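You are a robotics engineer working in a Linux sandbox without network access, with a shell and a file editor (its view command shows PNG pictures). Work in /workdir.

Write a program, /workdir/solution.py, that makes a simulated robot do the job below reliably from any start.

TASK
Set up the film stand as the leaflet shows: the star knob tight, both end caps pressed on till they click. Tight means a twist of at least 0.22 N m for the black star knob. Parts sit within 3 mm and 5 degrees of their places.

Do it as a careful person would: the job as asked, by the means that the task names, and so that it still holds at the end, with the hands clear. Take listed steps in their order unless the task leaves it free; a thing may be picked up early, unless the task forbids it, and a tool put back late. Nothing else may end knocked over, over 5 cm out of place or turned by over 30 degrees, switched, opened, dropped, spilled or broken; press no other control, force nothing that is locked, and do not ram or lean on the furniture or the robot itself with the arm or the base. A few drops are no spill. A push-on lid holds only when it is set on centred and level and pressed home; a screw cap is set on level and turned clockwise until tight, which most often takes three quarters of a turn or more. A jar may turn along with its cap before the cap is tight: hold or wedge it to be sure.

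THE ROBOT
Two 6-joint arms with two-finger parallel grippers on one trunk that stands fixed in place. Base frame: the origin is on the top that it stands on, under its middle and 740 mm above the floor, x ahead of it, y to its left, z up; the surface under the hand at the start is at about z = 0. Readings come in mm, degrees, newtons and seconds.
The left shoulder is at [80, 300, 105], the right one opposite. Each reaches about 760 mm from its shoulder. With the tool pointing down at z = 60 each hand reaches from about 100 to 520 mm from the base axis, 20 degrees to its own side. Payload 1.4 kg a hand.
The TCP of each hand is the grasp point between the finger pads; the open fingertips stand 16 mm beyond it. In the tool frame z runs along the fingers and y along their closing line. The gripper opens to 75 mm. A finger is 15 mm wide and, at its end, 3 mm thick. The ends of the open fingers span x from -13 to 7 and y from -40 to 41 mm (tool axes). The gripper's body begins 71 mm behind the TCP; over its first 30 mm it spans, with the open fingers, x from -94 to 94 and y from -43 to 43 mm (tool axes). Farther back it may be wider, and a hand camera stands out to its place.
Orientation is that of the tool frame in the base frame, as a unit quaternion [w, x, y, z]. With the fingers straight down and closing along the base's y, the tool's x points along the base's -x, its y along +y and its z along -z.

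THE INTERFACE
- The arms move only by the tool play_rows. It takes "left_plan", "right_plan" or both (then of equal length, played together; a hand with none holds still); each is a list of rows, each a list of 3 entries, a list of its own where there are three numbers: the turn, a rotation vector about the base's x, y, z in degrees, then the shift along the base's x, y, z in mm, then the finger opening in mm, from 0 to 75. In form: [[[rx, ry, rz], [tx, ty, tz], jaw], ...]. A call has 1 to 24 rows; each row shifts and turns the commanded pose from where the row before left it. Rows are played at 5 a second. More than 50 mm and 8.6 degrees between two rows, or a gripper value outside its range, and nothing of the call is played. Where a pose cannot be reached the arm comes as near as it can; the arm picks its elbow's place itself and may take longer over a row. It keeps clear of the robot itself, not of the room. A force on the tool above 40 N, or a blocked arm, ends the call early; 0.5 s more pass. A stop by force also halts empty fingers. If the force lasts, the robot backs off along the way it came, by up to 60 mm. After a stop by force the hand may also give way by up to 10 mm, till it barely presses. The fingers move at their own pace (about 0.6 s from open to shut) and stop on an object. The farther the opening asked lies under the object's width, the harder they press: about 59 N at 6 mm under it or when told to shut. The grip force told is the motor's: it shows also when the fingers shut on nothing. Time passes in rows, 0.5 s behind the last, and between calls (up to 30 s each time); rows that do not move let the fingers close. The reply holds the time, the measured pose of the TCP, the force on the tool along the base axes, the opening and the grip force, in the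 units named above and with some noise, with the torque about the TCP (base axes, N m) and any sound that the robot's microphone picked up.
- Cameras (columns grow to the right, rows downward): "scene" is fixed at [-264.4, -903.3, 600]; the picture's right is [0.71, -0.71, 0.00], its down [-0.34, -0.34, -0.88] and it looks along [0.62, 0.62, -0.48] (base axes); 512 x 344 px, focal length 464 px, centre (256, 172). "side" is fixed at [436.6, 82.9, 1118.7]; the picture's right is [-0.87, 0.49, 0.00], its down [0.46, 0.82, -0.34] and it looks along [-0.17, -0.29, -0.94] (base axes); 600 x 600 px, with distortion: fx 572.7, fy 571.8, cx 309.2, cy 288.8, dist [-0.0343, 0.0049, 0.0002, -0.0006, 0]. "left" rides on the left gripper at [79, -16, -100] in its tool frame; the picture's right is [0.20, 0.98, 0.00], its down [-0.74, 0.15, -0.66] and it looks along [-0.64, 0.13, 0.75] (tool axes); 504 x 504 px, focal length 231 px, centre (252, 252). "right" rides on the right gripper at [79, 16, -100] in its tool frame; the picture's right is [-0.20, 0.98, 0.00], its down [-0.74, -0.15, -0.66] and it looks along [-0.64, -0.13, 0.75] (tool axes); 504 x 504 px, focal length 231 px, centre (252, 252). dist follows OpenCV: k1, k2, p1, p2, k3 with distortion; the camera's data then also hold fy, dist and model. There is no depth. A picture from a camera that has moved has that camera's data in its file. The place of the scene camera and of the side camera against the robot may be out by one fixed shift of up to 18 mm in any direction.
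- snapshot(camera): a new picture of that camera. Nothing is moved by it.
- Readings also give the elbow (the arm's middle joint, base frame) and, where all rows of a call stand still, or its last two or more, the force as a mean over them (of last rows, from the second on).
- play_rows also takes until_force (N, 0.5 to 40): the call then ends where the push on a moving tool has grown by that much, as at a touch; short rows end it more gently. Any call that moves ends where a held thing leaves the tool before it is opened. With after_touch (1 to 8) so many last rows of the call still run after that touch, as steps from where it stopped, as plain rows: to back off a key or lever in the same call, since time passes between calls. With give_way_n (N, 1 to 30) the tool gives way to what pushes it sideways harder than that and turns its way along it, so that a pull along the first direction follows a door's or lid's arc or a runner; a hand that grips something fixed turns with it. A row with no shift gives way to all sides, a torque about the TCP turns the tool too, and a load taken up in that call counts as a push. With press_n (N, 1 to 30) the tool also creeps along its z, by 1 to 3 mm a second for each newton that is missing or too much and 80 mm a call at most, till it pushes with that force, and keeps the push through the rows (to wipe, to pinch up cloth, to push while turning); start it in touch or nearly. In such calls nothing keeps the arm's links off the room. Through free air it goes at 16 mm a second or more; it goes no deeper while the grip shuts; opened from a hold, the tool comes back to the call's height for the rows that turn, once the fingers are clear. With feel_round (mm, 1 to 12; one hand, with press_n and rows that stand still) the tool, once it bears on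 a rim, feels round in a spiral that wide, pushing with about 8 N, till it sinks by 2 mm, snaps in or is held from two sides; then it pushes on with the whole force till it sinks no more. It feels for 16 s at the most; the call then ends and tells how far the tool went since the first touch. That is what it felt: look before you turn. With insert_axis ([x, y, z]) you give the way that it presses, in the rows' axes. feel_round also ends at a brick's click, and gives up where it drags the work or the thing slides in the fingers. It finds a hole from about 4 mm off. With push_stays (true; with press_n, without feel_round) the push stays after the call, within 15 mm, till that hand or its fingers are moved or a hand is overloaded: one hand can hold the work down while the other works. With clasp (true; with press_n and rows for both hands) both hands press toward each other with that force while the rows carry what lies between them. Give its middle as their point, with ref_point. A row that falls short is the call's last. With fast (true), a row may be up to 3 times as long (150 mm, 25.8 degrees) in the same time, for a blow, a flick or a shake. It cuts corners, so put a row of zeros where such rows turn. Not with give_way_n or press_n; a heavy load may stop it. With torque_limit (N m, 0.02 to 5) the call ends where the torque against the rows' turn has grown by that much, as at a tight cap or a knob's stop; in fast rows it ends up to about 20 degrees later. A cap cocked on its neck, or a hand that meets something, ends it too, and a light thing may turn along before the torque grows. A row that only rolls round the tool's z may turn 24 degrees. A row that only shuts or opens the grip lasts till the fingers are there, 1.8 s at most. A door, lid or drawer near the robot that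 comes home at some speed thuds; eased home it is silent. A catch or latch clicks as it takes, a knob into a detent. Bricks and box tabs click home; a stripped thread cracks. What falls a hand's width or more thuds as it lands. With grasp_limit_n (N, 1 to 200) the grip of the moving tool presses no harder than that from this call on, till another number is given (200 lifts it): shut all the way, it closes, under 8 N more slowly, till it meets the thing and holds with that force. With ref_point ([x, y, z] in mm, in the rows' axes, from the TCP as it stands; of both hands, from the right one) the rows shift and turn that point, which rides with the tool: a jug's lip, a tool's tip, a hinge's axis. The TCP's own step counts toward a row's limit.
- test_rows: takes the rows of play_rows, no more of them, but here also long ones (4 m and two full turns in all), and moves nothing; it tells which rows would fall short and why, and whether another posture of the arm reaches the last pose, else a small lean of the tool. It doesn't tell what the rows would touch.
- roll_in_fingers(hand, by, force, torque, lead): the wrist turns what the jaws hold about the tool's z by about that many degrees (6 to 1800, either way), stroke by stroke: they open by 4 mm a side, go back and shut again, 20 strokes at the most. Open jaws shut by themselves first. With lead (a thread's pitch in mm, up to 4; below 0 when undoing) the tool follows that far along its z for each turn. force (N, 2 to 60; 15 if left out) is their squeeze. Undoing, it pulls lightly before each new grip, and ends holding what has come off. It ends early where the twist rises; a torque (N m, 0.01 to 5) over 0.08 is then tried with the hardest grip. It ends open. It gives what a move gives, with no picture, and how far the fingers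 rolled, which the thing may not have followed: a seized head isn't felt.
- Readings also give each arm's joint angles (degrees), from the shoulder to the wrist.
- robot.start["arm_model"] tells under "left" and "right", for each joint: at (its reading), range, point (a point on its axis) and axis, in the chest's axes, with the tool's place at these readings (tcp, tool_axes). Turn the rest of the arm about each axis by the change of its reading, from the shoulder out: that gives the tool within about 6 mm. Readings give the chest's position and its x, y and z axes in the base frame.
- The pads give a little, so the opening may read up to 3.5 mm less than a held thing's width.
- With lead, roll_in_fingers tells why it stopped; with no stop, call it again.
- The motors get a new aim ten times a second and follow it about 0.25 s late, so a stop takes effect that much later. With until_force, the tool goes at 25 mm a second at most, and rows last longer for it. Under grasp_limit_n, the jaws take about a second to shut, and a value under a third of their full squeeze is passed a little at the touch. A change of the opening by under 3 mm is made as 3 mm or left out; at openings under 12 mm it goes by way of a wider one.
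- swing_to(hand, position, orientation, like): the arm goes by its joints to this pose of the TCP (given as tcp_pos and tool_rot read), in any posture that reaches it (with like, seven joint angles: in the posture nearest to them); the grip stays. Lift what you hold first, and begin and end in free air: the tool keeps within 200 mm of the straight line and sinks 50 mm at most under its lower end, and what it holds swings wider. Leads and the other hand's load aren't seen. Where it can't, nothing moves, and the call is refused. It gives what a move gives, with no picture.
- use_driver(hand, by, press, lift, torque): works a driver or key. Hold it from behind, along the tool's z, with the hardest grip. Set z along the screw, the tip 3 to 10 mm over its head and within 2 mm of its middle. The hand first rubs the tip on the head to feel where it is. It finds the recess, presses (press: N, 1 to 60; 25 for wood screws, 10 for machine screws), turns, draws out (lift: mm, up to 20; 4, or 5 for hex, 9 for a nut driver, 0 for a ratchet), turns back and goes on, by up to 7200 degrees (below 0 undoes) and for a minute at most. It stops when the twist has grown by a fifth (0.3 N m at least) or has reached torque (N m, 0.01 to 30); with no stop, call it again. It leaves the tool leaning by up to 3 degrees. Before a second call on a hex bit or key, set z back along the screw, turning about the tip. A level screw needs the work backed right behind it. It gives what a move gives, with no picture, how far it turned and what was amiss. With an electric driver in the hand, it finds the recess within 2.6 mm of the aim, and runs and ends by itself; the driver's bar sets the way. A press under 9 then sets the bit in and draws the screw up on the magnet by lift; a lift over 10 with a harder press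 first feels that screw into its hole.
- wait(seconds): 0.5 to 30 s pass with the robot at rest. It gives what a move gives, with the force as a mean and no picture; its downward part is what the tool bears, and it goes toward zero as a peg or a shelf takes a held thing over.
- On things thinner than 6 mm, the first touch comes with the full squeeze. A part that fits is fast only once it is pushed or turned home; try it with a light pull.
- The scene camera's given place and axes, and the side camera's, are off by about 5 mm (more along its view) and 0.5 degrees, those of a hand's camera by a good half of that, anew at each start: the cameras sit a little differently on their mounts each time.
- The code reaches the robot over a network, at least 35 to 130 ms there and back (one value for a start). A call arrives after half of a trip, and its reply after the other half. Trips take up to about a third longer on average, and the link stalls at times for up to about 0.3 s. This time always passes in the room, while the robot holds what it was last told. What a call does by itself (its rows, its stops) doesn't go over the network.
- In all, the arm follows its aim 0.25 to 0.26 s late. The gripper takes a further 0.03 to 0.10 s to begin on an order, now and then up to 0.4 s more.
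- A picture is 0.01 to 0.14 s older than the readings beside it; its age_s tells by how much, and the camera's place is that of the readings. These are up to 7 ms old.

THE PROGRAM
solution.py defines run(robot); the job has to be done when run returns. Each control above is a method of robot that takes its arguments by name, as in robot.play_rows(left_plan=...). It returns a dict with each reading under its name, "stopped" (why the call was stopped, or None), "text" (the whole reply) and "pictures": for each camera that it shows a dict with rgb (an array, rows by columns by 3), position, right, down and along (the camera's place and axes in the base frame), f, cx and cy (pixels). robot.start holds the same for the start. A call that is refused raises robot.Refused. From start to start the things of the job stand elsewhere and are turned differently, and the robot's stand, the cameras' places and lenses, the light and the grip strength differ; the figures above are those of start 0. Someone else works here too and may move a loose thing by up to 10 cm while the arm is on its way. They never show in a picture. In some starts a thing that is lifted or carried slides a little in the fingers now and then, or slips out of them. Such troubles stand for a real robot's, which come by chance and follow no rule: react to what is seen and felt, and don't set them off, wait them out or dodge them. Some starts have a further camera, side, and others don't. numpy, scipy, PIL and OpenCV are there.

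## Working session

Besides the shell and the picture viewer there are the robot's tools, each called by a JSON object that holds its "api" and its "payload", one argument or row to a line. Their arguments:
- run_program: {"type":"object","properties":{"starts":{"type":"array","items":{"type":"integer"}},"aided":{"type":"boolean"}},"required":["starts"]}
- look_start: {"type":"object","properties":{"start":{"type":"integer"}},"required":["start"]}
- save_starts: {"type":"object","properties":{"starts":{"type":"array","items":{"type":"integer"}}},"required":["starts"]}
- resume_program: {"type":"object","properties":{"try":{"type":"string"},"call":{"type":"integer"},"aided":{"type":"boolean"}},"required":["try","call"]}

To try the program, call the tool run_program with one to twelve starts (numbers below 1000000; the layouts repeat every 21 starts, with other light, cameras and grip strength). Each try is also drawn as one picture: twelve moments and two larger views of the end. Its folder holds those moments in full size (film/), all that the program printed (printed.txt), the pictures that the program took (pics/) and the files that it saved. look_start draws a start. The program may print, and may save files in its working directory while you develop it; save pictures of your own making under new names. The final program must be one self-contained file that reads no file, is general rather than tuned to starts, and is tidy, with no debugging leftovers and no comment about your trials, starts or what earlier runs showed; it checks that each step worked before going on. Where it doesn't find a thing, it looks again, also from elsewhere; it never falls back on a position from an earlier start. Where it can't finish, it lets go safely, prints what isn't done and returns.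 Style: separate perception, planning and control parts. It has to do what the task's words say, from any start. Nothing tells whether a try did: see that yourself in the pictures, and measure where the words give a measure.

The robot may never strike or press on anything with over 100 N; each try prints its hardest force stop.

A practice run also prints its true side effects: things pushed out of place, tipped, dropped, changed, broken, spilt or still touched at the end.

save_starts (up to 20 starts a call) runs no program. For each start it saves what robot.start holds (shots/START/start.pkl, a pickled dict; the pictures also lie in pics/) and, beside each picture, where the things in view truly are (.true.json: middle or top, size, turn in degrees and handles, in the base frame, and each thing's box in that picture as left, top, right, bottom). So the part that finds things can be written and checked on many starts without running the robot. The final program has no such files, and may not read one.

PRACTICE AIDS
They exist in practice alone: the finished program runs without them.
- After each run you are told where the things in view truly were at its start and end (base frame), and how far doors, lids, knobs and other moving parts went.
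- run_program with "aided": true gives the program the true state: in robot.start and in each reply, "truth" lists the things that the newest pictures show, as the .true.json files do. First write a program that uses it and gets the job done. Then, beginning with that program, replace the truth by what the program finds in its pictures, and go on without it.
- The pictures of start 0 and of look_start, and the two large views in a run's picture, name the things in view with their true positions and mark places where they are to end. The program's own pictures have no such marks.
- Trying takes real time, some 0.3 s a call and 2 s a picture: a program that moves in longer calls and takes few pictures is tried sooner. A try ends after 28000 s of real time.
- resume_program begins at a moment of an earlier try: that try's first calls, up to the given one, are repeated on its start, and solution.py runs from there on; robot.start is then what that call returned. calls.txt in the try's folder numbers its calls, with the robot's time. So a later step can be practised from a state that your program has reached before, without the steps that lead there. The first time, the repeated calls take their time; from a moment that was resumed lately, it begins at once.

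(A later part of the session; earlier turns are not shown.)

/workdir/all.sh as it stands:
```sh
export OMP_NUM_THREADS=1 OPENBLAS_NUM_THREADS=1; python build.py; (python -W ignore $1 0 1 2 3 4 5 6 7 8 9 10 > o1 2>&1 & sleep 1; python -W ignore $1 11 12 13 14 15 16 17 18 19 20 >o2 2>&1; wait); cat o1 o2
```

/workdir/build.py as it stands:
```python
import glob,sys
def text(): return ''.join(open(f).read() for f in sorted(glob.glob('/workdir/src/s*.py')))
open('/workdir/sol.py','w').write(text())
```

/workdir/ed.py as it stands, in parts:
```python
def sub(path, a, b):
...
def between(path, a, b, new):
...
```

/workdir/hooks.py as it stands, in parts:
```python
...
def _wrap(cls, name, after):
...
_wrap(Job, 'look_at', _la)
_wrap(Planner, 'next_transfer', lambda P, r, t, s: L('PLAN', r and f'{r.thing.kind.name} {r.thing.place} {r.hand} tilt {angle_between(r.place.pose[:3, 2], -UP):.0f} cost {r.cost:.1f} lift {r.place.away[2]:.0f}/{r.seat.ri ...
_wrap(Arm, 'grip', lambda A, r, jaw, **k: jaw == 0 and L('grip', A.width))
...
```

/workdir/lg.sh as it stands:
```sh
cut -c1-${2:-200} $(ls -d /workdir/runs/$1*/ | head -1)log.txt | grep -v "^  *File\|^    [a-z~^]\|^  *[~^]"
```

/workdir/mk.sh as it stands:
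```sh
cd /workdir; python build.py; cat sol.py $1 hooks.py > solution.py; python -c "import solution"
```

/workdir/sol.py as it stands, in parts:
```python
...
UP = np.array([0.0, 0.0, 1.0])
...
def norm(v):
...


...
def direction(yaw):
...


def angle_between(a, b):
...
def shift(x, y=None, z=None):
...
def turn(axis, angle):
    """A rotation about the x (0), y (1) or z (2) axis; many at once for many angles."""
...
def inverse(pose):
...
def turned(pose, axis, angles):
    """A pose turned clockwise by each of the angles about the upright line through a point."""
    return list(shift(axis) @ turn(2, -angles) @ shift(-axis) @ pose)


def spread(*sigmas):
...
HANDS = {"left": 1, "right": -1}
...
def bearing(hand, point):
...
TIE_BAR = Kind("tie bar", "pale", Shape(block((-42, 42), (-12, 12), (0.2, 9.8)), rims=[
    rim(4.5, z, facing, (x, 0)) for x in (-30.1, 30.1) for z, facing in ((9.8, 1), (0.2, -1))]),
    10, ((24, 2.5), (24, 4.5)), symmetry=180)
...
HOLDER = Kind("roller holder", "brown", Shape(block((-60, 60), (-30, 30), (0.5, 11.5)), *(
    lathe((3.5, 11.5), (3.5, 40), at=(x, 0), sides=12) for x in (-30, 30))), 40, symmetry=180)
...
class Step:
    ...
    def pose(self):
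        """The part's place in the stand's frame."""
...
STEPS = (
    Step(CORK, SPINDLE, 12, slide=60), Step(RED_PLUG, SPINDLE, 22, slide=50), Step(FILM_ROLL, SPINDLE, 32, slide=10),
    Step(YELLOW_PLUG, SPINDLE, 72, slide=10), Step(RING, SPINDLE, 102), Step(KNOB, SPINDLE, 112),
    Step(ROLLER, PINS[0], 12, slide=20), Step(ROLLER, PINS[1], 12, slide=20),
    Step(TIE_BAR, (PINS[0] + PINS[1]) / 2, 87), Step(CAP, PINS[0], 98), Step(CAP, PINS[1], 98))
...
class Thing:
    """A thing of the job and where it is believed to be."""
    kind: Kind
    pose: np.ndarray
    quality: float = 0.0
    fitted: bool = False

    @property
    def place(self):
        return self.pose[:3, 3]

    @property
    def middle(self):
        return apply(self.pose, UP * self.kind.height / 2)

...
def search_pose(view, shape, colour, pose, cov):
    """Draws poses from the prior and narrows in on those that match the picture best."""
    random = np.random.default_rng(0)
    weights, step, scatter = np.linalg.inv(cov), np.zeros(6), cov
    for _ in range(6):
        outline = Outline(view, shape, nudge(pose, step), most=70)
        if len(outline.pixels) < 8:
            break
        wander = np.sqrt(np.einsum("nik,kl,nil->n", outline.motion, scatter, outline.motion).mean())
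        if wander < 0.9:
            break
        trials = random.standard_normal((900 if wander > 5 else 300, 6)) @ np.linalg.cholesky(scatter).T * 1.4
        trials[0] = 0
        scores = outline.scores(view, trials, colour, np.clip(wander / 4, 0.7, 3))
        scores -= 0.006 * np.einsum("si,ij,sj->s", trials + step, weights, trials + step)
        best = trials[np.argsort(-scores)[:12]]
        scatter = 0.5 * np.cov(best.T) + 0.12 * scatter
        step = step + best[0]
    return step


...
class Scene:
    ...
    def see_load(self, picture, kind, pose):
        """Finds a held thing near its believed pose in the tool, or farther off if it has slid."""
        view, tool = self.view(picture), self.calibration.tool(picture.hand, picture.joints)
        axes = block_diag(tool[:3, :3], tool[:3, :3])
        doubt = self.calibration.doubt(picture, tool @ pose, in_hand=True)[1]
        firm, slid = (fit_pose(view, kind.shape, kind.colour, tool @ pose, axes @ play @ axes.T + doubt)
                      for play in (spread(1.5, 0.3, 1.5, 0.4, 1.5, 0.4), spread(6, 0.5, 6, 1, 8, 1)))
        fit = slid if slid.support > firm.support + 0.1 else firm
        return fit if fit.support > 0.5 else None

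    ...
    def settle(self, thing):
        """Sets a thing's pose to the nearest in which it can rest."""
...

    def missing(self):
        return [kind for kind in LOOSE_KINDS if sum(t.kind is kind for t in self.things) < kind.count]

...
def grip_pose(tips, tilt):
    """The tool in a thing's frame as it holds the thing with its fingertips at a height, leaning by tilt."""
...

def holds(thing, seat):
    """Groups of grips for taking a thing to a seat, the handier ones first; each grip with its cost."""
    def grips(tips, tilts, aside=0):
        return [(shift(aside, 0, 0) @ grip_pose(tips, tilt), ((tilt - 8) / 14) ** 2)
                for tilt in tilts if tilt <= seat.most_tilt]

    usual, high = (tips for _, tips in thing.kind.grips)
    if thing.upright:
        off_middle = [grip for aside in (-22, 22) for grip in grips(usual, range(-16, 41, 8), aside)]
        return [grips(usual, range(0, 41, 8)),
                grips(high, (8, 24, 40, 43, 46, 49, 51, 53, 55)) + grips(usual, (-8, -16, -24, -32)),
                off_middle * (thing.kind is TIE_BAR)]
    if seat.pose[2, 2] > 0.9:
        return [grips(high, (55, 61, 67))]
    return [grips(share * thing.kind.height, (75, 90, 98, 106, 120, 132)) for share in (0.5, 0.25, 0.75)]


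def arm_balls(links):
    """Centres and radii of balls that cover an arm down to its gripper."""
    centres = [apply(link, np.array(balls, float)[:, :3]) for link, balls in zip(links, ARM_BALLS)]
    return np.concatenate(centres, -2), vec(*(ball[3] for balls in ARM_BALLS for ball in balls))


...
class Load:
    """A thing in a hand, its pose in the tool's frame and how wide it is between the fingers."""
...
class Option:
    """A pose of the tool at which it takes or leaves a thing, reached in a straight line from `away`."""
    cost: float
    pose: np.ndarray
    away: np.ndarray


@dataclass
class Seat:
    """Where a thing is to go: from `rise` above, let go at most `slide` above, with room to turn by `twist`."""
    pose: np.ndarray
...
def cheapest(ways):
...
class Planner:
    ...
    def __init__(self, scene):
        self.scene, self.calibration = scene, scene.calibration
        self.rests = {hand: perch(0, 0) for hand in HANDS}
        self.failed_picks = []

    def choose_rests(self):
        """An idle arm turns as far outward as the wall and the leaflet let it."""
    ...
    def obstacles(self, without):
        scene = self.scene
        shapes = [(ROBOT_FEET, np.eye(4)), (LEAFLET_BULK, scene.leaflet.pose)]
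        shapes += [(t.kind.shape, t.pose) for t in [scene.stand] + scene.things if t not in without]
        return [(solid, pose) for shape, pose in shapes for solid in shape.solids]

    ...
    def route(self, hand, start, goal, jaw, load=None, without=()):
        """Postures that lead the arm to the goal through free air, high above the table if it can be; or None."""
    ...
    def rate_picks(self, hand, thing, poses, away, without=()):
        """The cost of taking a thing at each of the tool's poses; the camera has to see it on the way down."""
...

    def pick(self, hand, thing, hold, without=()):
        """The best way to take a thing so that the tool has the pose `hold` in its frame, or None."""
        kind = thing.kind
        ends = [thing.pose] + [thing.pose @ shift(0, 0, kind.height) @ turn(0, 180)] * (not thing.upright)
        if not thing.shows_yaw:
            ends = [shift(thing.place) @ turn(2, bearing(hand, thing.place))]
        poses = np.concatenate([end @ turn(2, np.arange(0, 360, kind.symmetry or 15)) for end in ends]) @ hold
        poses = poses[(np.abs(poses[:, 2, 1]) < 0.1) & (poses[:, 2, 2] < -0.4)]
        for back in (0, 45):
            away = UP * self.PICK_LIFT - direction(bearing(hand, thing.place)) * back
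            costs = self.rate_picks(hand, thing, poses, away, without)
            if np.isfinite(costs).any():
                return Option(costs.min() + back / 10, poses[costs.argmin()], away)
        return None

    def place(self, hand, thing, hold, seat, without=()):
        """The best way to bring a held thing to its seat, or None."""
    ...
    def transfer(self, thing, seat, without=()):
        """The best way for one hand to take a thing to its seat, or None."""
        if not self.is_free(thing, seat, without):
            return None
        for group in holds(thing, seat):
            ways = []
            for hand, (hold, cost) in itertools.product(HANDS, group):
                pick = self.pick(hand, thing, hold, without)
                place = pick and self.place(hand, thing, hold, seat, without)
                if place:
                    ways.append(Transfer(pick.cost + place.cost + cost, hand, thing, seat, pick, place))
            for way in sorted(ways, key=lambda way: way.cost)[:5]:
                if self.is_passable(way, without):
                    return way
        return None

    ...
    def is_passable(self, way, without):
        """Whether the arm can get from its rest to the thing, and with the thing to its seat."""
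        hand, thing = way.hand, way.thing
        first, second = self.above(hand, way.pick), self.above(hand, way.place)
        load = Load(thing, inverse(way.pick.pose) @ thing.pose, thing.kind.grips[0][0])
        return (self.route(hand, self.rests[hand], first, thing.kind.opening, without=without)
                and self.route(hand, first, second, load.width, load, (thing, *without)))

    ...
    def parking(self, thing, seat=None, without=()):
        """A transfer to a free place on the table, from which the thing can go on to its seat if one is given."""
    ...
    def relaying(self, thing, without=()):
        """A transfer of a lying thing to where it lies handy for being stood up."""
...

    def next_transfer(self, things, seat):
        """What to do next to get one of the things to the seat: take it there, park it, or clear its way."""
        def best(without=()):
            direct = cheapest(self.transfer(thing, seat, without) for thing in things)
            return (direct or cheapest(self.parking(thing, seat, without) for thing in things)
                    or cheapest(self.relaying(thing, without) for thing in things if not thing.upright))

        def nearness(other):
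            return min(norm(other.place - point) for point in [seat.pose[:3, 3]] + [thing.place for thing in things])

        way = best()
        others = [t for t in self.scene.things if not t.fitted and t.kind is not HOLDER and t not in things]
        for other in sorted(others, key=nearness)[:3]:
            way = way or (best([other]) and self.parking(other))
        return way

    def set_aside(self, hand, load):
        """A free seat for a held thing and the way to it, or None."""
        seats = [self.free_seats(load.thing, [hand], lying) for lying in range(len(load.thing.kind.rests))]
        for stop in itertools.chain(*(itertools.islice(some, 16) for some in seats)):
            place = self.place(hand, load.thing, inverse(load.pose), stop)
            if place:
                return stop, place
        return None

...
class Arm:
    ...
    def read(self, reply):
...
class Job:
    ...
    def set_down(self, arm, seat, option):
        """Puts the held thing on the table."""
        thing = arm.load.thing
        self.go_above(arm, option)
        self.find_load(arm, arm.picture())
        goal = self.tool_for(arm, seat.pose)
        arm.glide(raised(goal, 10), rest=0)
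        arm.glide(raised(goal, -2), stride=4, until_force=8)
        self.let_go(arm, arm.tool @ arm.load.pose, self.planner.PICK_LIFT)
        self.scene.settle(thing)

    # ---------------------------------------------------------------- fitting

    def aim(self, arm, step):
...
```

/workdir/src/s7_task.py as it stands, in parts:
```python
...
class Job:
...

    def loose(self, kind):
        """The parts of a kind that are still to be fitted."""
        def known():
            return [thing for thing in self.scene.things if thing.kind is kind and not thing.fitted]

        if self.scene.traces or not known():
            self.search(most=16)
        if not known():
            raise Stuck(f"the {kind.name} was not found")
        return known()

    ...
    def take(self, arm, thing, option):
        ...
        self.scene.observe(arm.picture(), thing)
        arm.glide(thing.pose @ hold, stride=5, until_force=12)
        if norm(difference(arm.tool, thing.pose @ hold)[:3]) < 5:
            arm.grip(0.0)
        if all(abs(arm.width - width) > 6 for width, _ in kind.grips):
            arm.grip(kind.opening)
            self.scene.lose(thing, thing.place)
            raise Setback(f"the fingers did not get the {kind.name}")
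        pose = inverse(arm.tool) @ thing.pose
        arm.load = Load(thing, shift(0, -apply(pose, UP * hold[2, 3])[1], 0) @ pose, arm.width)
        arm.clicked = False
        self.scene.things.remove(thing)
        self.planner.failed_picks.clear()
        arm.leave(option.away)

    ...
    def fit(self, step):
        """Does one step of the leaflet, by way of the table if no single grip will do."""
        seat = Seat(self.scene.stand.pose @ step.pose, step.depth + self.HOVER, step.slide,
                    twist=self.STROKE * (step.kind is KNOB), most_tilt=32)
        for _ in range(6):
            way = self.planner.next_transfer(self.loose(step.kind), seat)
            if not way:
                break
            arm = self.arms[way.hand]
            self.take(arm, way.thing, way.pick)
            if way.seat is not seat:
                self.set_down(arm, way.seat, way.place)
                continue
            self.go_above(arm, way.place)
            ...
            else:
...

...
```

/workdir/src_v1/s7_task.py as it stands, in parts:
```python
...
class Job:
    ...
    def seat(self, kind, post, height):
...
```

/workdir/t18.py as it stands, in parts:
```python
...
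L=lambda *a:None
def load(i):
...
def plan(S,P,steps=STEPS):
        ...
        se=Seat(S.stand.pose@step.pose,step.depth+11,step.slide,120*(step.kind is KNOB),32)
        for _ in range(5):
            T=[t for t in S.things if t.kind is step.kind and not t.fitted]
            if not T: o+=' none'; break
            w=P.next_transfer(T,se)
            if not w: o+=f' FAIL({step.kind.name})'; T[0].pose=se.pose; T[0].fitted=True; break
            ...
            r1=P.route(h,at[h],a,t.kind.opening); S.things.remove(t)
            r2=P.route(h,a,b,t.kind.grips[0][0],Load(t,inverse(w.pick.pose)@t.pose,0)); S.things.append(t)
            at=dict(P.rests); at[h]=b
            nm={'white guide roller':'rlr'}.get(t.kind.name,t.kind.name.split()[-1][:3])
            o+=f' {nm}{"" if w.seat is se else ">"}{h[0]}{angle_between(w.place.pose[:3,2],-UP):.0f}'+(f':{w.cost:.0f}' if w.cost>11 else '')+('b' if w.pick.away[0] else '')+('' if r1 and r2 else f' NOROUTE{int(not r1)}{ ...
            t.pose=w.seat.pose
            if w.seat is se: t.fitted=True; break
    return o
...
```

```bash
cd /workdir && python - <<'E'
from ed import *
sub('5','''    """A pose of the tool at which it takes or leaves a thing, reached in a straight line from `away`."""
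    cost: float
    pose: np.ndarray
    away: np.ndarray
''','''    """A pose of the tool at which it takes or leaves a thing, reached in a straight line from `away`.

    Where there is no room to come square to a thing, the closing fingers turn it clockwise by `skew`.
    """
    cost: float
    pose: np.ndarray
    away: np.ndarray
    skew: float = 0.0
''')
sub('5','''        self.failed_picks = []

''','''        self.failed_picks, self.foreseen = [], []

''')
sub('5','for t in [scene.stand] + scene.things if t not in without]','for t in [scene.stand] + scene.things + self.foreseen if t not in without]')
sub('5','''        for back in (0, 45):
            away = UP * self.PICK_LIFT - direction(bearing(hand, thing.place)) * back
            costs = self.rate_picks(hand, thing, poses, away, without)
            if np.isfinite(costs).any():
                return Option(costs.min() + back / 10, poses[costs.argmin()], away)
        return None
''','''        poses = turned(poses, thing.middle, skew)
        for back in (0, 45):
            away = UP * self.PICK_LIFT - direction(bearing(hand, thing.place)) * back
            costs = self.rate_picks(hand, thing, poses, away, without)
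            if np.isfinite(costs).any():
                return Option(costs.min() + back / 10, poses[costs.argmin()], away, skew)
        return None
''')
sub('5','def pick(self, hand, thing, hold, without=()):','def pick(self, hand, thing, hold, skew, without=()):')
between('5','def holds(thing, seat):','def arm_balls','''def holds(thing, seat):
    """Groups of grips for taking a thing to a seat, the handier ones first; each grip with its skew and its cost."""
    def grips(tips, tilts, asides=(0,), skews=(0,)):
        return [(shift(aside, 0, 0) @ grip_pose(tips, tilt), skew, ((tilt - 8) / 14) ** 2 + abs(skew) / 8)
                for tilt, aside, skew in itertools.product(tilts, asides, skews) if tilt <= seat.most_tilt]

    usual, high = (tips for _, tips in thing.kind.grips)
    if not thing.upright and seat.pose[2, 2] > 0.9:
        return [grips(high, (55, 61, 67))]
    if not thing.upright:
        return [grips(share * thing.kind.height, (75, 90, 98, 106, 120, 132)) for share in (0.5, 0.25, 0.75)]
    groups = [grips(usual, range(0, 41, 8)),
              grips(high, (8, 24, 40, 43, 46, 49, 51, 53, 55)) + grips(usual, (-8, -16, -24, -32))]
    if thing.kind is TIE_BAR:
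        groups += [grips(usual, range(-16, 41, 8), asides=(-22, 22)),
                   grips(usual, range(-8, 41, 8), skews=(-24, -12, 12, 24))]
    return groups


''')
sub('5','''            for hand, (hold, cost) in itertools.product(HANDS, group):
                pick = self.pick(hand, thing, hold, without)''','''            for hand, (hold, skew, cost) in itertools.product(HANDS, group):
                pick = self.pick(hand, thing, hold, skew, without)''')
sub('5','''        load = Load(thing, inverse(way.pick.pose) @ thing.pose, thing.kind.grips[0][0])
''','''        load = Load(thing, inverse(way.pick.pose) @ turned(thing.pose, thing.middle, way.pick.skew), 0)
''')
sub('5','self.route(hand, first, second, load.width, load, (thing, *without)))','self.route(hand, first, second, thing.kind.grips[0][0], load, (thing, *without)))')
sub('1','''    """A pose turned clockwise by each of the angles about the upright line through a point."""
    return list(shift(axis) @ turn(2, -angles) @ shift(-axis) @ pose)''','''    """A pose turned clockwise by an angle, or by each of many, about the upright line through a point."""
    return shift(axis) @ turn(2, -angles) @ shift(-axis) @ pose''')
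sub('7','''        pose = inverse(arm.tool) @ thing.pose
''','''        pose = inverse(arm.tool) @ turned(thing.pose, thing.middle, option.skew)
''')
sub('4','spread(6, 0.5, 6, 1, 8, 1)','spread(6, 0.5, 6, 1, 8, 6 if kind is TIE_BAR else 1)')
between('5','    def next_transfer(self, things, seat):','    def set_aside','''    def next_transfer(self, things, seat=None):
        """What to do next to get one of the things to the seat, or else to a free place: move it or clear its way."""
        def best(without=()):
            return (cheapest(self.transfer(thing, seat, without) for thing in things if seat)
                    or cheapest(self.parking(thing, seat, without) for thing in things)
                    or cheapest(self.relaying(thing, without) for thing in things if not thing.upright))

        def nearness(other):
            return min(norm(other.place - it.pose[:3, 3]) for it in [seat] + things if it)

        way = best()
        for other in sorted((t for t in self.scene.loose() if t not in things), key=nearness)[:3]:
            way = way or (best([other]) and self.parking(other))
        return way

    def gets_hemmed_in(self, thing):
        """Whether no hand could take a thing any more once the steps before its own are done."""
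        turn_of_thing = max(k for k, step in enumerate(STEPS) if step.kind is thing.kind)
        self.foreseen = [Thing(step.kind, self.scene.stand.pose @ step.pose) for step in STEPS[:turn_of_thing]]
        grips = itertools.product(itertools.chain(*holds(thing, Seat(thing.pose))), HANDS)
        free = any(self.pick(hand, thing, hold, skew, self.scene.loose()) for (hold, skew, _), hand in grips)
        self.foreseen = []
        return not free

''')
sub('4','''    def missing(self):''','''    def loose(self):
        """The parts that are still to be fitted."""
        return [thing for thing in self.things if not thing.fitted and thing.kind is not HOLDER]

    def missing(self):''')
sub('7','''    def loose(self, kind):
        """The parts of a kind that are still to be fitted."""
        def known():
            return [thing for thing in self.scene.things if thing.kind is kind and not thing.fitted]
''','''    def find(self, kind):
        """The parts of a kind that are still to be fitted."""
        def known():
            return [thing for thing in self.scene.loose() if thing.kind is kind]
''')
sub('7','self.planner.next_transfer(self.loose(step.kind), seat)','self.planner.next_transfer(self.find(step.kind), seat)')
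E
grep -n "turned(\|arc\b" src/s7_task.py; grep -n "poses\b" src/s6_control.py | head -20
```

```text
157:        pose = inverse(arm.tool) @ turned(thing.pose, thing.middle, option.skew)
238:        arc = turned(start, axis, np.linspace(0, self.STROKE, 17))
239:        arm.trace(arc[1:], press_n=5, insert_axis=[0, 0, -1], torque_limit=0.4)
244:        arm.trace([raised(pose, 6) for pose in arc[::-1]])
253:            arc = turned(start, axis, np.linspace(0, self.STROKE, 17))
255:            arm.trace(arc[::-1])
259:            if arm.trace(arc[1:], torque_limit=0.2):
263:            arc = [arm.as_read(pose) for pose in turned(start, axis, np.arange(angle, self.STROKE + 4, 4))]
264:            for before, after in zip(arc, arc[1:]):
65:    def play(self, poses, rest=1, start=None, **options):
66:        """Plays rows through poses as the readings give them. Tells whether nothing stopped it.
72:        poses = np.array([self.reading if start is None else start] + poses)
73:        elbows = np.nan_to_num(solve_joints(self.hand, poses)[:, 2])
74:        for k in range(1, len(poses)):
75:            step, (least, most) = difference(poses[k], poses[k - 1]), sorted(elbows[k - 1:k + 1])
93:        poses, stride = [], 28.0 if self.load else 42.0
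99:            poses += list(forward(self.hand, a + np.r_[shares[1:], 1][:, None] * (b - a)))
100:        if not self.play(poses, rest=0):
102:        if norm(self.reading[:3, 3] - poses[-1][:3, 3]) > 15:
121:        poses = [shift(share * away) @ self.tool for share in np.linspace(1, 0.05, 20)]
122:        pose = next(filter(self.reaches, poses), None)
126:    def trace(self, poses, **options):
127:        """Moves the tool through true poses. Tells whether nothing stopped it."""
128:        return self.play([self.as_read(pose) for pose in poses], **options)
```

```bash
cd /workdir && python - <<'E'
from ed import *
sub('2','''    """A thing of the job and where it is believed to be."""
    kind: Kind
    pose: np.ndarray
    quality: float = 0.0
    fitted: bool = False
''','''    """A thing of the job and where it is believed to be. It may `stay` there till its turn comes."""
    kind: Kind
    pose: np.ndarray
    quality: float = 0.0
    fitted: bool = False
    stay: bool = False
''')
sub('5','''    def set_aside(self''','''    def precaution(self):
        """A transfer that gets a part into the open before the growing stack hems it in, or None."""
        for thing in self.scene.loose():
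            way = not thing.stay and self.gets_hemmed_in(thing) and self.next_transfer([thing])
            if way:
                return way
            thing.stay = True
        return None

    def set_aside(self''')
sub('7','''        self.scene.settle(thing)

    # ---------------------------------------------------------------- fitting''','''        self.scene.settle(thing)
        thing.stay = True

    # ---------------------------------------------------------------- fitting''')
sub('7','''        for _ in range(6):
            way = self.planner.next_transfer(self.find(step.kind), seat)
''','''        for _ in range(8):
            things = self.find(step.kind)
            way = self.planner.precaution() or self.planner.next_transfer(things, seat)
''')
sub('h',"_wrap(Planner, 'next_transfer', lambda P, r, t, s: L(","_wrap(Planner, 'next_transfer', lambda P, r, t, s=None: L(")
sub('h',"""back {norm(r.pick.away[:2]):.0f}'""","""back {norm(r.pick.away[:2]):.0f} skew {r.pick.skew}'""")
s=open('t18.py').read()
s=s.replace("w=P.next_transfer(T,se)","w=P.precaution() or P.next_transfer(T,se)").replace("for _ in range(5):","for _ in range(8):")
s=s.replace("""            t.pose=w.seat.pose
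""","""            t.pose=w.seat.pose; t.stay=True; o+=f's{w.pick.skew}' if w.pick.skew else ''
""").replace("Load(t,inverse(w.pick.pose)@t.pose,0)","Load(t,inverse(w.pick.pose)@turned(t.pose,t.middle,w.pick.skew),0)")
s=s.replace("""{angle_between(w.place.pose[:3,2],-UP):.0f}'""","""{angle_between(w.place.pose[:3,2],-UP)*(1 if w.place.pose[2,0]<1e-3 else -1):.0f}'""")
open('t18.py','w').write(s)
E
time bash all.sh t18.py
```

```text
0 [60, -60]  disr8 plur32 rolr16 plur8 rinr32 knor16 rlrr8 rlrr8 barr8 capr8 capr8 21s
1 [40, -60]  disl8 plul8 roll16 plul8 rinl24 knol8 rlrl8 rlrr24 barl8 capl8 capl-0 18s
2 [60, -60]  rlr>l0 disl8 plul16 rol>l40 roll16 plul8 rinl16 knol32 rlrl8 rlrl8 barl8 capl16 capr-16 32s
3 [0, -60]  disr8 plur8 roll32 plur8 rinr8 knor32 rlrr8 rlr>r40 rlrr16 barr8 capr8 capr8 26s
4 [0, 0]  disl16 plul16 roll16 plul24 rinl32 knol24 rlrl16 rlrr16 barl8 capl8 capr16 18s
5 [0, 0]  rlr>l8 disl16 plul16 rol>l40:12 roll16 plul24 rinl16 knol16 rlrl8 rlrl16 barl8 capl8 capl8 28s
6 [60, -60]  disr16 plur8 rolr8 plur8 rinr24 knor8 rlrr8 rlrr16 barr8 capr8 capr-0 14s
7 [40, 0]  disl-16 plul16 roll8 plul8 rinl8 knol32b rlrl8 rlrl8 barl0 capl8 capl8 18s
8 [0, 0]  disl8 plul24 roll8 plul16 rin>l49:14 rinl8 kno>r16 knol8 rlrl8 rlrl8 barl8 capl8 capl8 28s
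9 [60, 0]  disl8 plul16 roll8 plu>l40 plul8 rinl8 knol8 rlrl8 rlrl8 barl8s12 capl8 capr16 28s
10 [0, -60]  rlr>r17:48 disr8 plur8 rolr8 plur8 rinr16 knor16 rlrr32b rlr>r55:17 rlrr8 barr8 capr8 capr8 38s
11 [60, 0]  disl8 plul8 roll8 plul8 rinl8 knol32 rlrl8 rlrl8 barl8 capl16 cap>l40:14 capl8 36s
12 [60, -40]  disl8 plul8 roll16 plul16 rinl8 kno>r0 knol8 rlrl8 rlrl16 barl8 capl8 capl8 25s
13 [60, 0]  disl8 plul8 roll16 plul8 rinl16 knol8 rlrl32 rlr>l55:19 rlrl16 barl32b capl8 capl8 27s
14 [0, -60]  disr24 plur32 rolr24 plur8 rinr8 knor8 rlrr8 rlrr8 none capr8 capr8 19s
15 [60, 0]  disl8 plul16 roll24 plul16 rinl32b kno>r32 knol8 rlrl16 rlrl16 barl8 capl8 capr16 22s
16 [60, -60]  disl16 plul32:13b roll16 plul16 rinl16 knol32b rlrl8 rlrl16 barl8 capl8 capl8 19s
17 [10, -60]  rlr>r8 disr8 plur-0 rolr8 plur8 rinr8 knor32 rlrr8 rlrr16 barr-0 capr8 cap>r40:15b capr8 33s
18 [60, -60]  disl8 plul8 roll8 plul8 rinl8 knol32 rlrl8 rlrl24 barl8 capl8 capl8 17s
19 [40, -60]  rlr>l8 disl8 plu>l53:24b plul16 roll16 plu>l40:14b plul16 rinl16 knol24 rlrl8 rlrl16 barr32 capl8 capl8 39s
20 [50, -60]  disr8 plur8 rolr24 plur8 rinr16 knor16 rlrr16 rlrr16 barr8 capr8 capr8 25s
real	4m30.887s
user	8m48.571s
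sys	0m1.469s
```

```bash
cd /workdir && bash mk.sh
```

```text
(no output)
```

{"api": "run_program", "payload": {
  "starts": [7,9,10,19,13,12]
}}

```text
start 7: the program ran to its end; ended at 803 s after 441 calls; force stops 0; side effects: none; picture: runs/033_start7/film.png
truly, at the start (base frame, mm): cork brake disc middle [154.0, 244.0, 5.0], turned 149.0 degrees; red core plug middle [567.0, 380.0, 15.0], turned 168.0 degrees; black film roll middle [236.0, 386.0, 30.0], turned 152.0 degrees; yellow core plug middle [348.0, 461.0, 15.0], turned -113.0 degrees; steel pressure ring middle [515.0, 200.0, 5.0], turned -170.0 degrees; white guide roller middle [139.0, -53.0, 38.0], turned -176.0 degrees; white guide roller middle [134.0, 37.0, 38.0], turned 150.0 degrees; tie bar middle [159.0, 125.0, 5.0], turned 128.0 degrees; black star knob middle [206.0, -175.0, 12.0], turned 138.0 degrees; green end cap middle [305.0, 323.0, 8.0], turned 86.0 degrees; green end cap middle [263.0, 241.0, 8.0], turned 103.0 degrees; leaflet middle [503.0, -37.0, 133.0], turned -130.0 degrees; roller holder middle [237.0, -4.0, 20.0], turned -135.0 degrees
truly, at the end (base frame, mm): cork brake disc middle [403.0, 233.0, 17.0], turned 148.0 degrees; red core plug middle [403.0, 233.0, 37.0], turned 155.0 degrees; black film roll middle [402.0, 233.0, 62.0], turned 96.0 degrees; yellow core plug middle [402.0, 234.0, 87.0], turned -145.0 degrees; steel pressure ring middle [402.0, 234.0, 107.0], turned 153.0 degrees; white guide roller middle [328.0, 187.0, 50.0], turned -134.0 degrees; white guide roller middle [325.0, 128.0, 50.0], turned -168.0 degrees; tie bar middle [327.0, 157.0, 92.0], turned 87.0 degrees; black star knob middle [403.0, 233.0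, 124.0], turned -163.0 degrees; green end cap middle [329.0, 187.0, 106.0], turned 61.0 degrees; green end cap middle [325.0, 127.0, 106.0], turned 25.0 degrees; roller holder middle [237.0, -4.0, 20.0], turned -135.0 degrees; leaflet middle [503.0, -37.0, 133.0], turned -130.0 degrees
Setback: the cork brake disc is not where it was.
Setback: the black film roll slipped out of the fingers.
Setback: the black star knob is not where it was.

start 9: the program ran to its end; ended at 751 s after 403 calls; force stops 0; side effects: none; picture: runs/033_start9/film.png
truly, at the start (base frame, mm): cork brake disc middle [307.0, 352.0, 5.0], turned -75.0 degrees; red core plug middle [533.0, 378.0, 15.0], turned 163.0 degrees; black film roll middle [189.0, 223.0, 30.0], turned -35.0 degrees; yellow core plug middle [653.0, 429.0, 15.0], turned 151.0 degrees; steel pressure ring middle [388.0, 308.0, 5.0], turned 59.0 degrees; white guide roller middle [221.0, 81.0, 38.0], turned -36.0 degrees; white guide roller middle [61.0, 171.0, 48.0], turned 85.0 degrees; tie bar middle [30.0, 143.0, 5.0], turned -135.0 degrees; black star knob middle [84.0, -78.0, 12.0], turned 113.0 degrees; green end cap middle [178.0, 34.0, 8.0], turned -158.0 degrees; green end cap middle [238.0, -130.0, 8.0], turned 179.0 degrees; roller holder middle [202.0, -39.0, 20.0], turned -135.0 degrees; leaflet middle [527.0, -28.0, 133.0], turned -134.0 degrees
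truly, at the end (base frame, mm): cork brake disc middle [368.0, 198.0, 17.0], turned -122.0 degrees; red core plug middle [368.0, 197.0, 37.0], turned 135.0 degrees; black film roll middle [368.0, 197.0, 62.0], turned -67.0 degrees; yellow core plug middle [367.0, 197.0, 87.0], turned 57.0 degrees; steel pressure ring middle [368.0, 197.0, 107.0], turned 3.0 degrees; white guide roller middle [293.0, 152.0, 50.0], turned -2.0 degrees; white guide roller middle [290.0, 92.0, 50.0], turned 105.0 degrees; tie bar middle [291.0, 121.0, 92.0], turned -93.0 degrees; black star knob middle [368.0, 198.0, 124.0], turned -106.0 degrees; green end cap middle [293.0, 152.0, 106.0], turned -139.0 degrees; green end cap middle [290.0, 92.0, 106.0], turned -168.0 degrees; roller holder middle [202.0, -39.0, 20.0], turned -135.0 degrees; leaflet middle [527.0, -28.0, 133.0], turned -134.0 degrees
Setback: the cork brake disc is not where it was.

start 10: the program ran to its end; ended at 379 s after 166 calls; force stops 0; side effects: none; picture: runs/033_start10/film.png
truly, at the start (base frame, mm): cork brake disc middle [234.0, -355.0, 5.0], turned -84.0 degrees; red core plug middle [106.0, 68.0, 15.0], turned -79.0 degrees; black film roll middle [279.0, -7.0, 30.0], turned 137.0 degrees; yellow core plug middle [82.0, -82.0, 15.0], turned 162.0 degrees; steel pressure ring middle [371.0, 68.0, 5.0], turned 123.0 degrees; white guide roller middle [257.0, -227.0, 11.0], turned -45.0 degrees; white guide roller middle [639.0, -408.0, 38.0], turned 73.0 degrees; tie bar middle [460.0, -433.0, 5.0], turned -159.0 degrees; black star knob middle [531.0, -468.0, 12.0], turned -38.0 degrees; green end cap middle [386.0, -406.0, 8.0], turned -13.0 degrees; green end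 cap middle [527.0, -376.0, 8.0], turned 124.0 degrees; roller holder middle [569.0, -329.0, 20.0], turned -45.0 degrees; leaflet middle [616.0, -106.0, 133.0], turned -41.0 degrees
truly, at the end (base frame, mm): cork brake disc middle [305.0, -233.0, 14.0], turned -31.0 degrees; red core plug middle [106.0, 68.0, 15.0], turned -79.0 degrees; black film roll middle [279.0, -7.0, 30.0], turned 137.0 degrees; yellow core plug middle [82.0, -82.0, 15.0], turned 162.0 degrees; steel pressure ring middle [371.0, 68.0, 5.0], turned 123.0 degrees; white guide roller middle [235.0, 123.0, 11.0], turned 68.0 degrees; white guide roller middle [639.0, -408.0, 38.0], turned 73.0 degrees; tie bar middle [460.0, -433.0, 5.0], turned -159.0 degrees; black star knob middle [531.0, -468.0, 12.0], turned -38.0 degrees; green end cap middle [386.0, -406.0, 8.0], turned -13.0 degrees; green end cap middle [527.0, -376.0, 8.0], turned 124.0 degrees
Setback: the cork brake disc slipped out of the fingers.
Setback: the cork brake disc is not where it was.
Can't finish: the cork brake disc was not found. Not fitted: cork brake disc, red core plug, black film roll, yellow core plug, steel pressure ring, black star knob, white guide roller, white guide roller, tie bar, green end cap, green end cap.

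start 19: the program ran to its end; ended at 727 s after 377 calls; force stops 0; side effects: none; picture: runs/033_start19/film.png
truly, at the start (base frame, mm): cork brake disc middle [499.0, 417.0, 5.0], turned 60.0 degrees; red core plug middle [751.0, 280.0, 15.0], turned 161.0 degrees; black film roll middle [515.0, 148.0, 30.0], turned -128.0 degrees; yellow core plug middle [674.0, 458.0, 15.0], turned -119.0 degrees; steel pressure ring middle [315.0, 296.0, 5.0], turned 43.0 degrees; white guide roller middle [403.0, 205.0, 50.0], turned -168.0 degrees; white guide roller middle [436.0, 55.0, 38.0], turned 135.0 degrees; tie bar middle [354.0, -167.0, 5.0], turned -143.0 degrees; black star knob middle [223.0, -186.0, 12.0], turned -170.0 degrees; green end cap middle [230.0, 132.0, 8.0], turned 3.0 degrees; green end cap middle [139.0, 76.0, 8.0], turned 113.0 degrees; roller holder middle [272.0, -39.0, 20.0], turned -135.0 degrees; leaflet middle [598.0, -8.0, 133.0], turned -138.0 degrees
truly, at the end (base frame, mm): cork brake disc middle [438.0, 197.0, 17.0], turned 27.0 degrees; red core plug middle [438.0, 198.0, 37.0], turned 144.0 degrees; black film roll middle [438.0, 197.0, 62.0], turned -158.0 degrees; yellow core plug middle [438.0, 197.0, 87.0], turned -153.0 degrees; steel pressure ring middle [438.0, 198.0, 107.0], turned 26.0 degrees; white guide roller middle [365.0, 152.0, 50.0], turned 168.0 degrees; white guide roller middle [361.0, 92.0, 50.0], turned 119.0 degrees; tie bar middle [362.0, 122.0, 92.0], turned -93.0 degrees; black star knob middle [438.0, 198.0, 124.0], turned -108.0 degrees; green end cap middle [364.0, 152.0, 106.0], turned 14.0 degrees; green end cap middle [361.0, 92.0, 106.0], turned 151.0 degrees

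start 13: the program ran to its end; ended at 707 s after 323 calls; force stops 0; side effects: none; picture: runs/033_start13/film.png
truly, at the start (base frame, mm): cork brake disc middle [227.0, 266.0, 5.0], turned 145.0 degrees; red core plug middle [330.0, 409.0, 15.0], turned -174.0 degrees; black film roll middle [352.0, 547.0, 30.0], turned 76.0 degrees; yellow core plug middle [234.0, 474.0, 15.0], turned 76.0 degrees; steel pressure ring middle [454.0, 564.0, 5.0], turned -147.0 degrees; white guide roller middle [350.0, -160.0, 38.0], turned 111.0 degrees; white guide roller middle [363.0, 10.0, 11.0], turned 109.0 degrees; tie bar middle [480.0, -89.0, 5.0], turned -9.0 degrees; black star knob middle [221.0, 141.0, 12.0], turned -62.0 degrees; green end cap middle [281.0, 141.0, 8.0], turned 96.0 degrees; green end cap middle [326.0, -43.0, 8.0], turned -72.0 degrees; roller holder middle [427.0, 33.0, 20.0], turned -72.0 degrees
truly, at the end (base frame, mm): cork brake disc middle [370.0, 300.0, 17.0], turned 123.0 degrees; red core plug middle [370.0, 299.0, 37.0], turned 130.0 degrees; black film roll middle [370.0, 299.0, 62.0], turned 31.0 degrees; yellow core plug middle [370.0, 299.0, 87.0], turned 27.0 degrees; steel pressure ring middle [370.0, 299.0, 107.0], turned 177.0 degrees; white guide roller middle [349.0, 215.0, 50.0], turned 149.0 degrees; white guide roller middle [165.0, 498.0, 11.0], turned -20.0 degrees; tie bar middle [480.0, -89.0, 5.0], turned -9.0 degrees; black star knob middle [370.0, 300.0, 124.0], turned 27.0 degrees; green end cap middle [281.0, 141.0, 8.0], turned 96.0 degrees; green end cap middle [326.0, -43.0, 8.0], turned -72.0 degrees
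Setback: a pose is out of the left arm's reach.
Setback: a pose is out of the left arm's reach.
Setback: there is no way to bring the white guide roller to its place.
Setback: there is no way to bring the white guide roller to its place.
Setback: there is no way to bring the white guide roller to its place.
Setback: there is no way to bring the white guide roller to its place.
Setback: there is no way to bring the white guide roller to its place.
Setback: there is no way to bring the white guide roller to its place.
Can't finish: the white guide roller could not be fitted. Not fitted: white guide roller, tie bar, green end cap, green end cap.

start 12: the program ran to its end; ended at 683 s after 364 calls; force stops 0; side effects: none; picture: runs/033_start12/film.png
truly, at the start (base frame, mm): cork brake disc middle [496.0, 259.0, 5.0], turned 18.0 degrees; red core plug middle [304.0, 263.0, 15.0], turned 29.0 degrees; black film roll middle [516.0, 453.0, 30.0], turned 21.0 degrees; yellow core plug middle [520.0, 126.0, 15.0], turned 78.0 degrees; steel pressure ring middle [365.0, 400.0, 5.0], turned -62.0 degrees; white guide roller middle [237.0, -84.0, 50.0], turned 148.0 degrees; white guide roller middle [387.0, 39.0, 38.0], turned 32.0 degrees; tie bar middle [181.0, 239.0, 5.0], turned -159.0 degrees; black star knob middle [347.0, -225.0, 12.0], turned -49.0 degrees; green end cap middle [217.0, 51.0, 8.0], turned 42.0 degrees; green end cap middle [137.0, 33.0, 8.0], turned -146.0 degrees; roller holder middle [216.0, -72.0, 20.0], turned -136.0 degrees; leaflet middle [585.0, -51.0, 133.0], turned -134.0 degrees
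truly, at the end (base frame, mm): cork brake disc middle [403.0, 163.0, 17.0], turned 10.0 degrees; red core plug middle [402.0, 162.0, 37.0], turned 20.0 degrees; black film roll middle [402.0, 162.0, 62.0], turned -16.0 degrees; yellow core plug middle [402.0, 163.0, 87.0], turned 50.0 degrees; steel pressure ring middle [403.0, 162.0, 107.0], turned -97.0 degrees; white guide roller middle [325.0, 57.0, 50.0], turned 168.0 degrees; white guide roller middle [329.0, 116.0, 50.0], turned 38.0 degrees; tie bar middle [326.0, 86.0, 92.0], turned 87.0 degrees; black star knob middle [403.0, 163.0, 124.0], turned -46.0 degrees; green end cap middle [325.0, 57.0, 106.0], turned 68.0 degrees; green end cap middle [329.0, 117.0, 106.0], turned -106.0 degrees; roller holder middle [216.0, -72.0, 20.0], turned -136.0 degrees
```

```bash
cd /workdir; bash lg.sh 033_start10 230 | head -120
```

```text
[52 70s] parts 12 [] last white guide roller [ 640.82 -413.03    0.  ] q0.71
[52 70s] STATE survey
[52 70s] PLAN white guide roller [ 232.97 -254.59   11.  ] right tilt 17 cost 49.2 lift 30/30 back 0 skew 0 PARK [264.76 105.93  11.  ]
[54 104s] obs white guide roller s0.86 sh1.00 [ 231.2 -254.1   11.4] [ 231.1 -254.3   11.2]
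[54 104s] review black film roll s0.72 tint0.89 [-4.6 -5.3  0.6]
[56 106s] obs white guide roller s0.82 sh1.00 [ 231.1 -254.    11.2] [ 231.  -254.3   11.2]
[57 107s]    r 5 [  0.    0.8 -16.9] {'until_force': 12} [258.9, -220.5, 30.1] F [0.8, -0.7, 1.8] M [-0.03, 0.01, 0.0] w 38.9 []
[58 108s] grip 20.0
[59 110s] STATE taken white guide roller
[62 117s] load white guide roller s0.73 sh0.72 shift [-0.9 -0.1 -1.2 -0.   1.2 -0.2] at [137.64 297.22  42.75]
[64 119s] ODD r 5 [  0.7  -1.2 -12.8] {'until_force': 8} [221.3, 133.5, 41.5] F [-1.3, -3.5, 0.4] M [-0.03, 0.02, -0.01] w 20.0 ["stopped in row 3 (right hand): the force on the tool changed by as much as was asked; the commanded 
[66 122s] PLAN cork brake disc [ 235.29 -358.86    0.  ] right tilt 8 cost 8.2 lift 80/125 back 0 skew 0
[69 132s] obs cork brake disc s0.95 sh1.00 [ 235.  -358.     0.3] [ 234.9 -357.9    0.1]
[71 134s] obs cork brake disc s0.83 sh1.00 [ 235.5 -356.8    0.1] [ 235.1 -356.9    0.1]
[72 136s]    r 5 [  0.3   0.3 -17.2] {'until_force': 12} [233.6, -364.0, 22.0] F [-0.2, 0.1, 0.6] M [0.06, 0.03, 0.0] w 75.1 []
[73 137s] grip 58.6
[74 139s] STATE taken cork brake disc
[75 142s] ODD r 14 [ 98.3 206.3  86.3] {} [307.5, -181.6, 199.0] F [-0.2, 0.3, 0.9] M [-0.03, 0.02, 0.03] w 0.0 ['heard: thud', 'stopped in row 10 (right hand): the held thing left the tool; the commanded pose is now the measured 
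[76 143s] SETBACK the cork brake disc slipped out of the fingers
[76 143s] LOSE cork brake disc [ 308.47 -187.95  196.67]
[77 144s] STATE recovered
[79 147s] look right [36.  0. 79. 75. -0. 60.]
[79 147s] seat 0 cork brake disc s0.03 sh0.86 n96 [-0.4  0.4  1. ]
[79 147s] seat 114.0 cork brake disc s0.13 sh1.00 n168 [ -1.9  -0.8 107.9]
[81 152s] look right [ 18.  -0.  80.  75.  -0. -60.]
[81 152s] seat 0 cork brake disc s0.02 sh0.84 n92 [ 0.3 -0.4  0.4]
[81 152s] seat 114.0 cork brake disc s0.12 sh1.00 n162 [ -1.8   1.3 106.1]
[84 159s] look right [ 54.  -0.  80.  75.   0. 107.]
[84 159s] seat 0 cork brake disc s0.01 sh0.85 n84 [ 0.4 -1.5  1.7]
[84 159s] seat 114.0 cork brake disc s0.11 sh0.68 n101 [ -0.6   0.6 113.4]
[84 159s] LOSE cork brake disc [ 335.71 -164.08   11.93]
[88 170s] look left [-72.  20.  61.  69.  -0.  59.]
[88 170s] parts 11 ['cork brake disc'] last white guide roller [264.67 108.72  11.  ] q0.71
[91 178s] look right [ 36.  -0.  80.  75.   0. -60.]
[91 178s] review black film roll s0.89 tint0.65 [2.5 7.2 1.6]
[91 178s] parts 11 ['cork brake disc'] last white guide roller [264.67 108.72  11.  ] q0.71
[93 181s] look right [   1.   -0.   80.   75.   -1. -108.]
[93 181s] parts 11 ['cork brake disc'] last white guide roller [264.67 108.72  11.  ] q0.71
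[96 190s] look left [ -72.   19.   62.   69.    0. -108.]
[96 190s] parts 11 ['cork brake disc'] last white guide roller [264.67 108.72  11.  ] q0.71
[98 192s] look left [ -54.   20.   60.   69.    0. -108.]
[98 192s] parts 11 ['cork brake disc'] last white guide roller [264.67 108.72  11.  ] q0.71
[101 199s] look left [-54.  20.  60.  70.   0. 108.]
[101 199s] parts 11 ['cork brake disc'] last white guide roller [264.67 108.72  11.  ] q0.71
[104 206s] look right [  -0.   -0.   81.   74.    0. -107.]
[104 206s] parts 11 ['cork brake disc'] last white guide roller [264.67 108.72  11.  ] q0.71
[107 214s] look left [ -54.   20.   60.   70.    0. -108.]
[107 214s] parts 11 ['cork brake disc'] last white guide roller [264.67 108.72  11.  ] q0.71
[109 217s] look left [-54.  19.  62.  69.  -0. -61.]
[109 217s] parts 11 ['cork brake disc'] last white guide roller [264.67 108.72  11.  ] q0.71
[111 220s] look left [ -54.   20.   60.   70.   -1. -108.]
[111 220s] parts 11 ['cork brake disc'] last white guide roller [264.67 108.72  11.  ] q0.71
[113 222s] look left [-54.  19.  61.  69.  -0. -61.]
[113 222s] parts 11 ['cork brake disc'] last white guide roller [264.67 108.72  11.  ] q0.71
[116 231s] look right [18.  0. 80. 75. -0. 60.]
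[116 231s] parts 12 [] last cork brake disc [ 305.7 -234.4    0. ] q0.53
[116 231s] PLAN cork brake disc [ 305.7 -234.4    0. ] right tilt 40 cost 20.1 lift 30/30 back 0 skew 0 PARK [ 310. -360.    0.]
[118 247s] obs cork brake disc None [ 305.7 -234.4    0. ]
[118 247s] LOSE cork brake disc [ 305.7 -234.4    0. ]
[118 247s] SETBACK the cork brake disc is not where it was
[119 250s]    r 4 [-0.2 -0.  40. ] {'until_force': 15} [299.3, -241.9, 114.7] F [-0.1, -0.2, -0.6] M [-0.04, -0.05, -0.02] w 75.1 []
[119 250s] STATE recovered
[122 257s] look left [-72.  20.  61.  70.  -0.  61.]
[122 257s] parts 11 ['cork brake disc'] last white guide roller [264.67 108.72  11.  ] q0.71
[124 263s] look left [ -71.   21.   59.   71.   -1. -108.]
[124 263s] parts 11 ['cork brake disc'] last white guide roller [264.67 108.72  11.  ] q0.71
[127 272s] look right [   1.    0.   80.   76.    0. -108.]
[127 272s] parts 11 ['cork brake disc'] last white guide roller [264.67 108.72  11.  ] q0.71
[130 280s] look left [ -72.   19.   61.   70.   -0. -108.]
[130 280s] parts 11 ['cork brake disc'] last white guide roller [264.67 108.72  11.  ] q0.71
[132 283s] look left [-72.  20.  61.  70.   0. -61.]
[132 283s] parts 11 ['cork brake disc'] last white guide roller [264.67 108.72  11.  ] q0.71
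[135 290s] look right [   0.   -1.   81.   75.    0. -107.]
[135 290s] parts 11 ['cork brake disc'] last white guide roller [264.67 108.72  11.  ] q0.71
[138 297s] look left [-54.  19.  61.  70.  -0.  60.]
[138 297s] parts 11 ['cork brake disc'] last white guide roller [264.67 108.72  11.  ] q0.71
[140 302s] look left [-71.  19.  61.  69.  -1. -60.]
[140 302s] parts 11 ['cork brake disc'] last white guide roller [264.67 108.72  11.  ] q0.71
[142 308s] look left [-54.  20.  61.  70.  -0. 108.]
[142 308s] parts 11 ['cork brake disc'] last white guide roller [264.67 108.72  11.  ] q0.71
[144 314s] look left [-71.  20.  60.  70.  -1. -60.]
[144 314s] parts 11 ['cork brake disc'] last white guide roller [264.67 108.72  11.  ] q0.71
[148 326s] look right [ 36.   0.  80.  76.  -0. 108.]
[148 326s] parts 11 ['cork brake disc'] last white guide roller [264.67 108.72  11.  ] q0.71
[152 338s] look left [-72.  20.  61.  70.  -0. -60.]
[152 338s] parts 11 ['cork brake disc'] last white guide roller [264.67 108.72  11.  ] q0.71
[156 350s] look right [ 37.   1.  79.  75.  -1. 106.]
[156 350s] parts 11 ['cork brake disc'] last white guide roller [264.67 108.72  11.  ] q0.71
[160 361s] look left [-72.  19.  63.  69.   0. -60.]
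[160 361s] parts 11 ['cork brake disc'] last white guide roller [264.67 108.72  11.  ] q0.71
[162 367s] look left [-54.  20.  60.  70.   0. 108.]
[162 367s] parts 11 ['cork brake disc'] last white guide roller [264.67 108.72  11.  ] q0.71
[164 373s] look left [-72.  20.  61.  70.  -0. -60.]
[164 373s] parts 11 ['cork brake disc'] last white guide roller [264.67 108.72  11.  ] q0.71
[164 373s] STATE recovered
[166 379s] real 300.6726813316345
```

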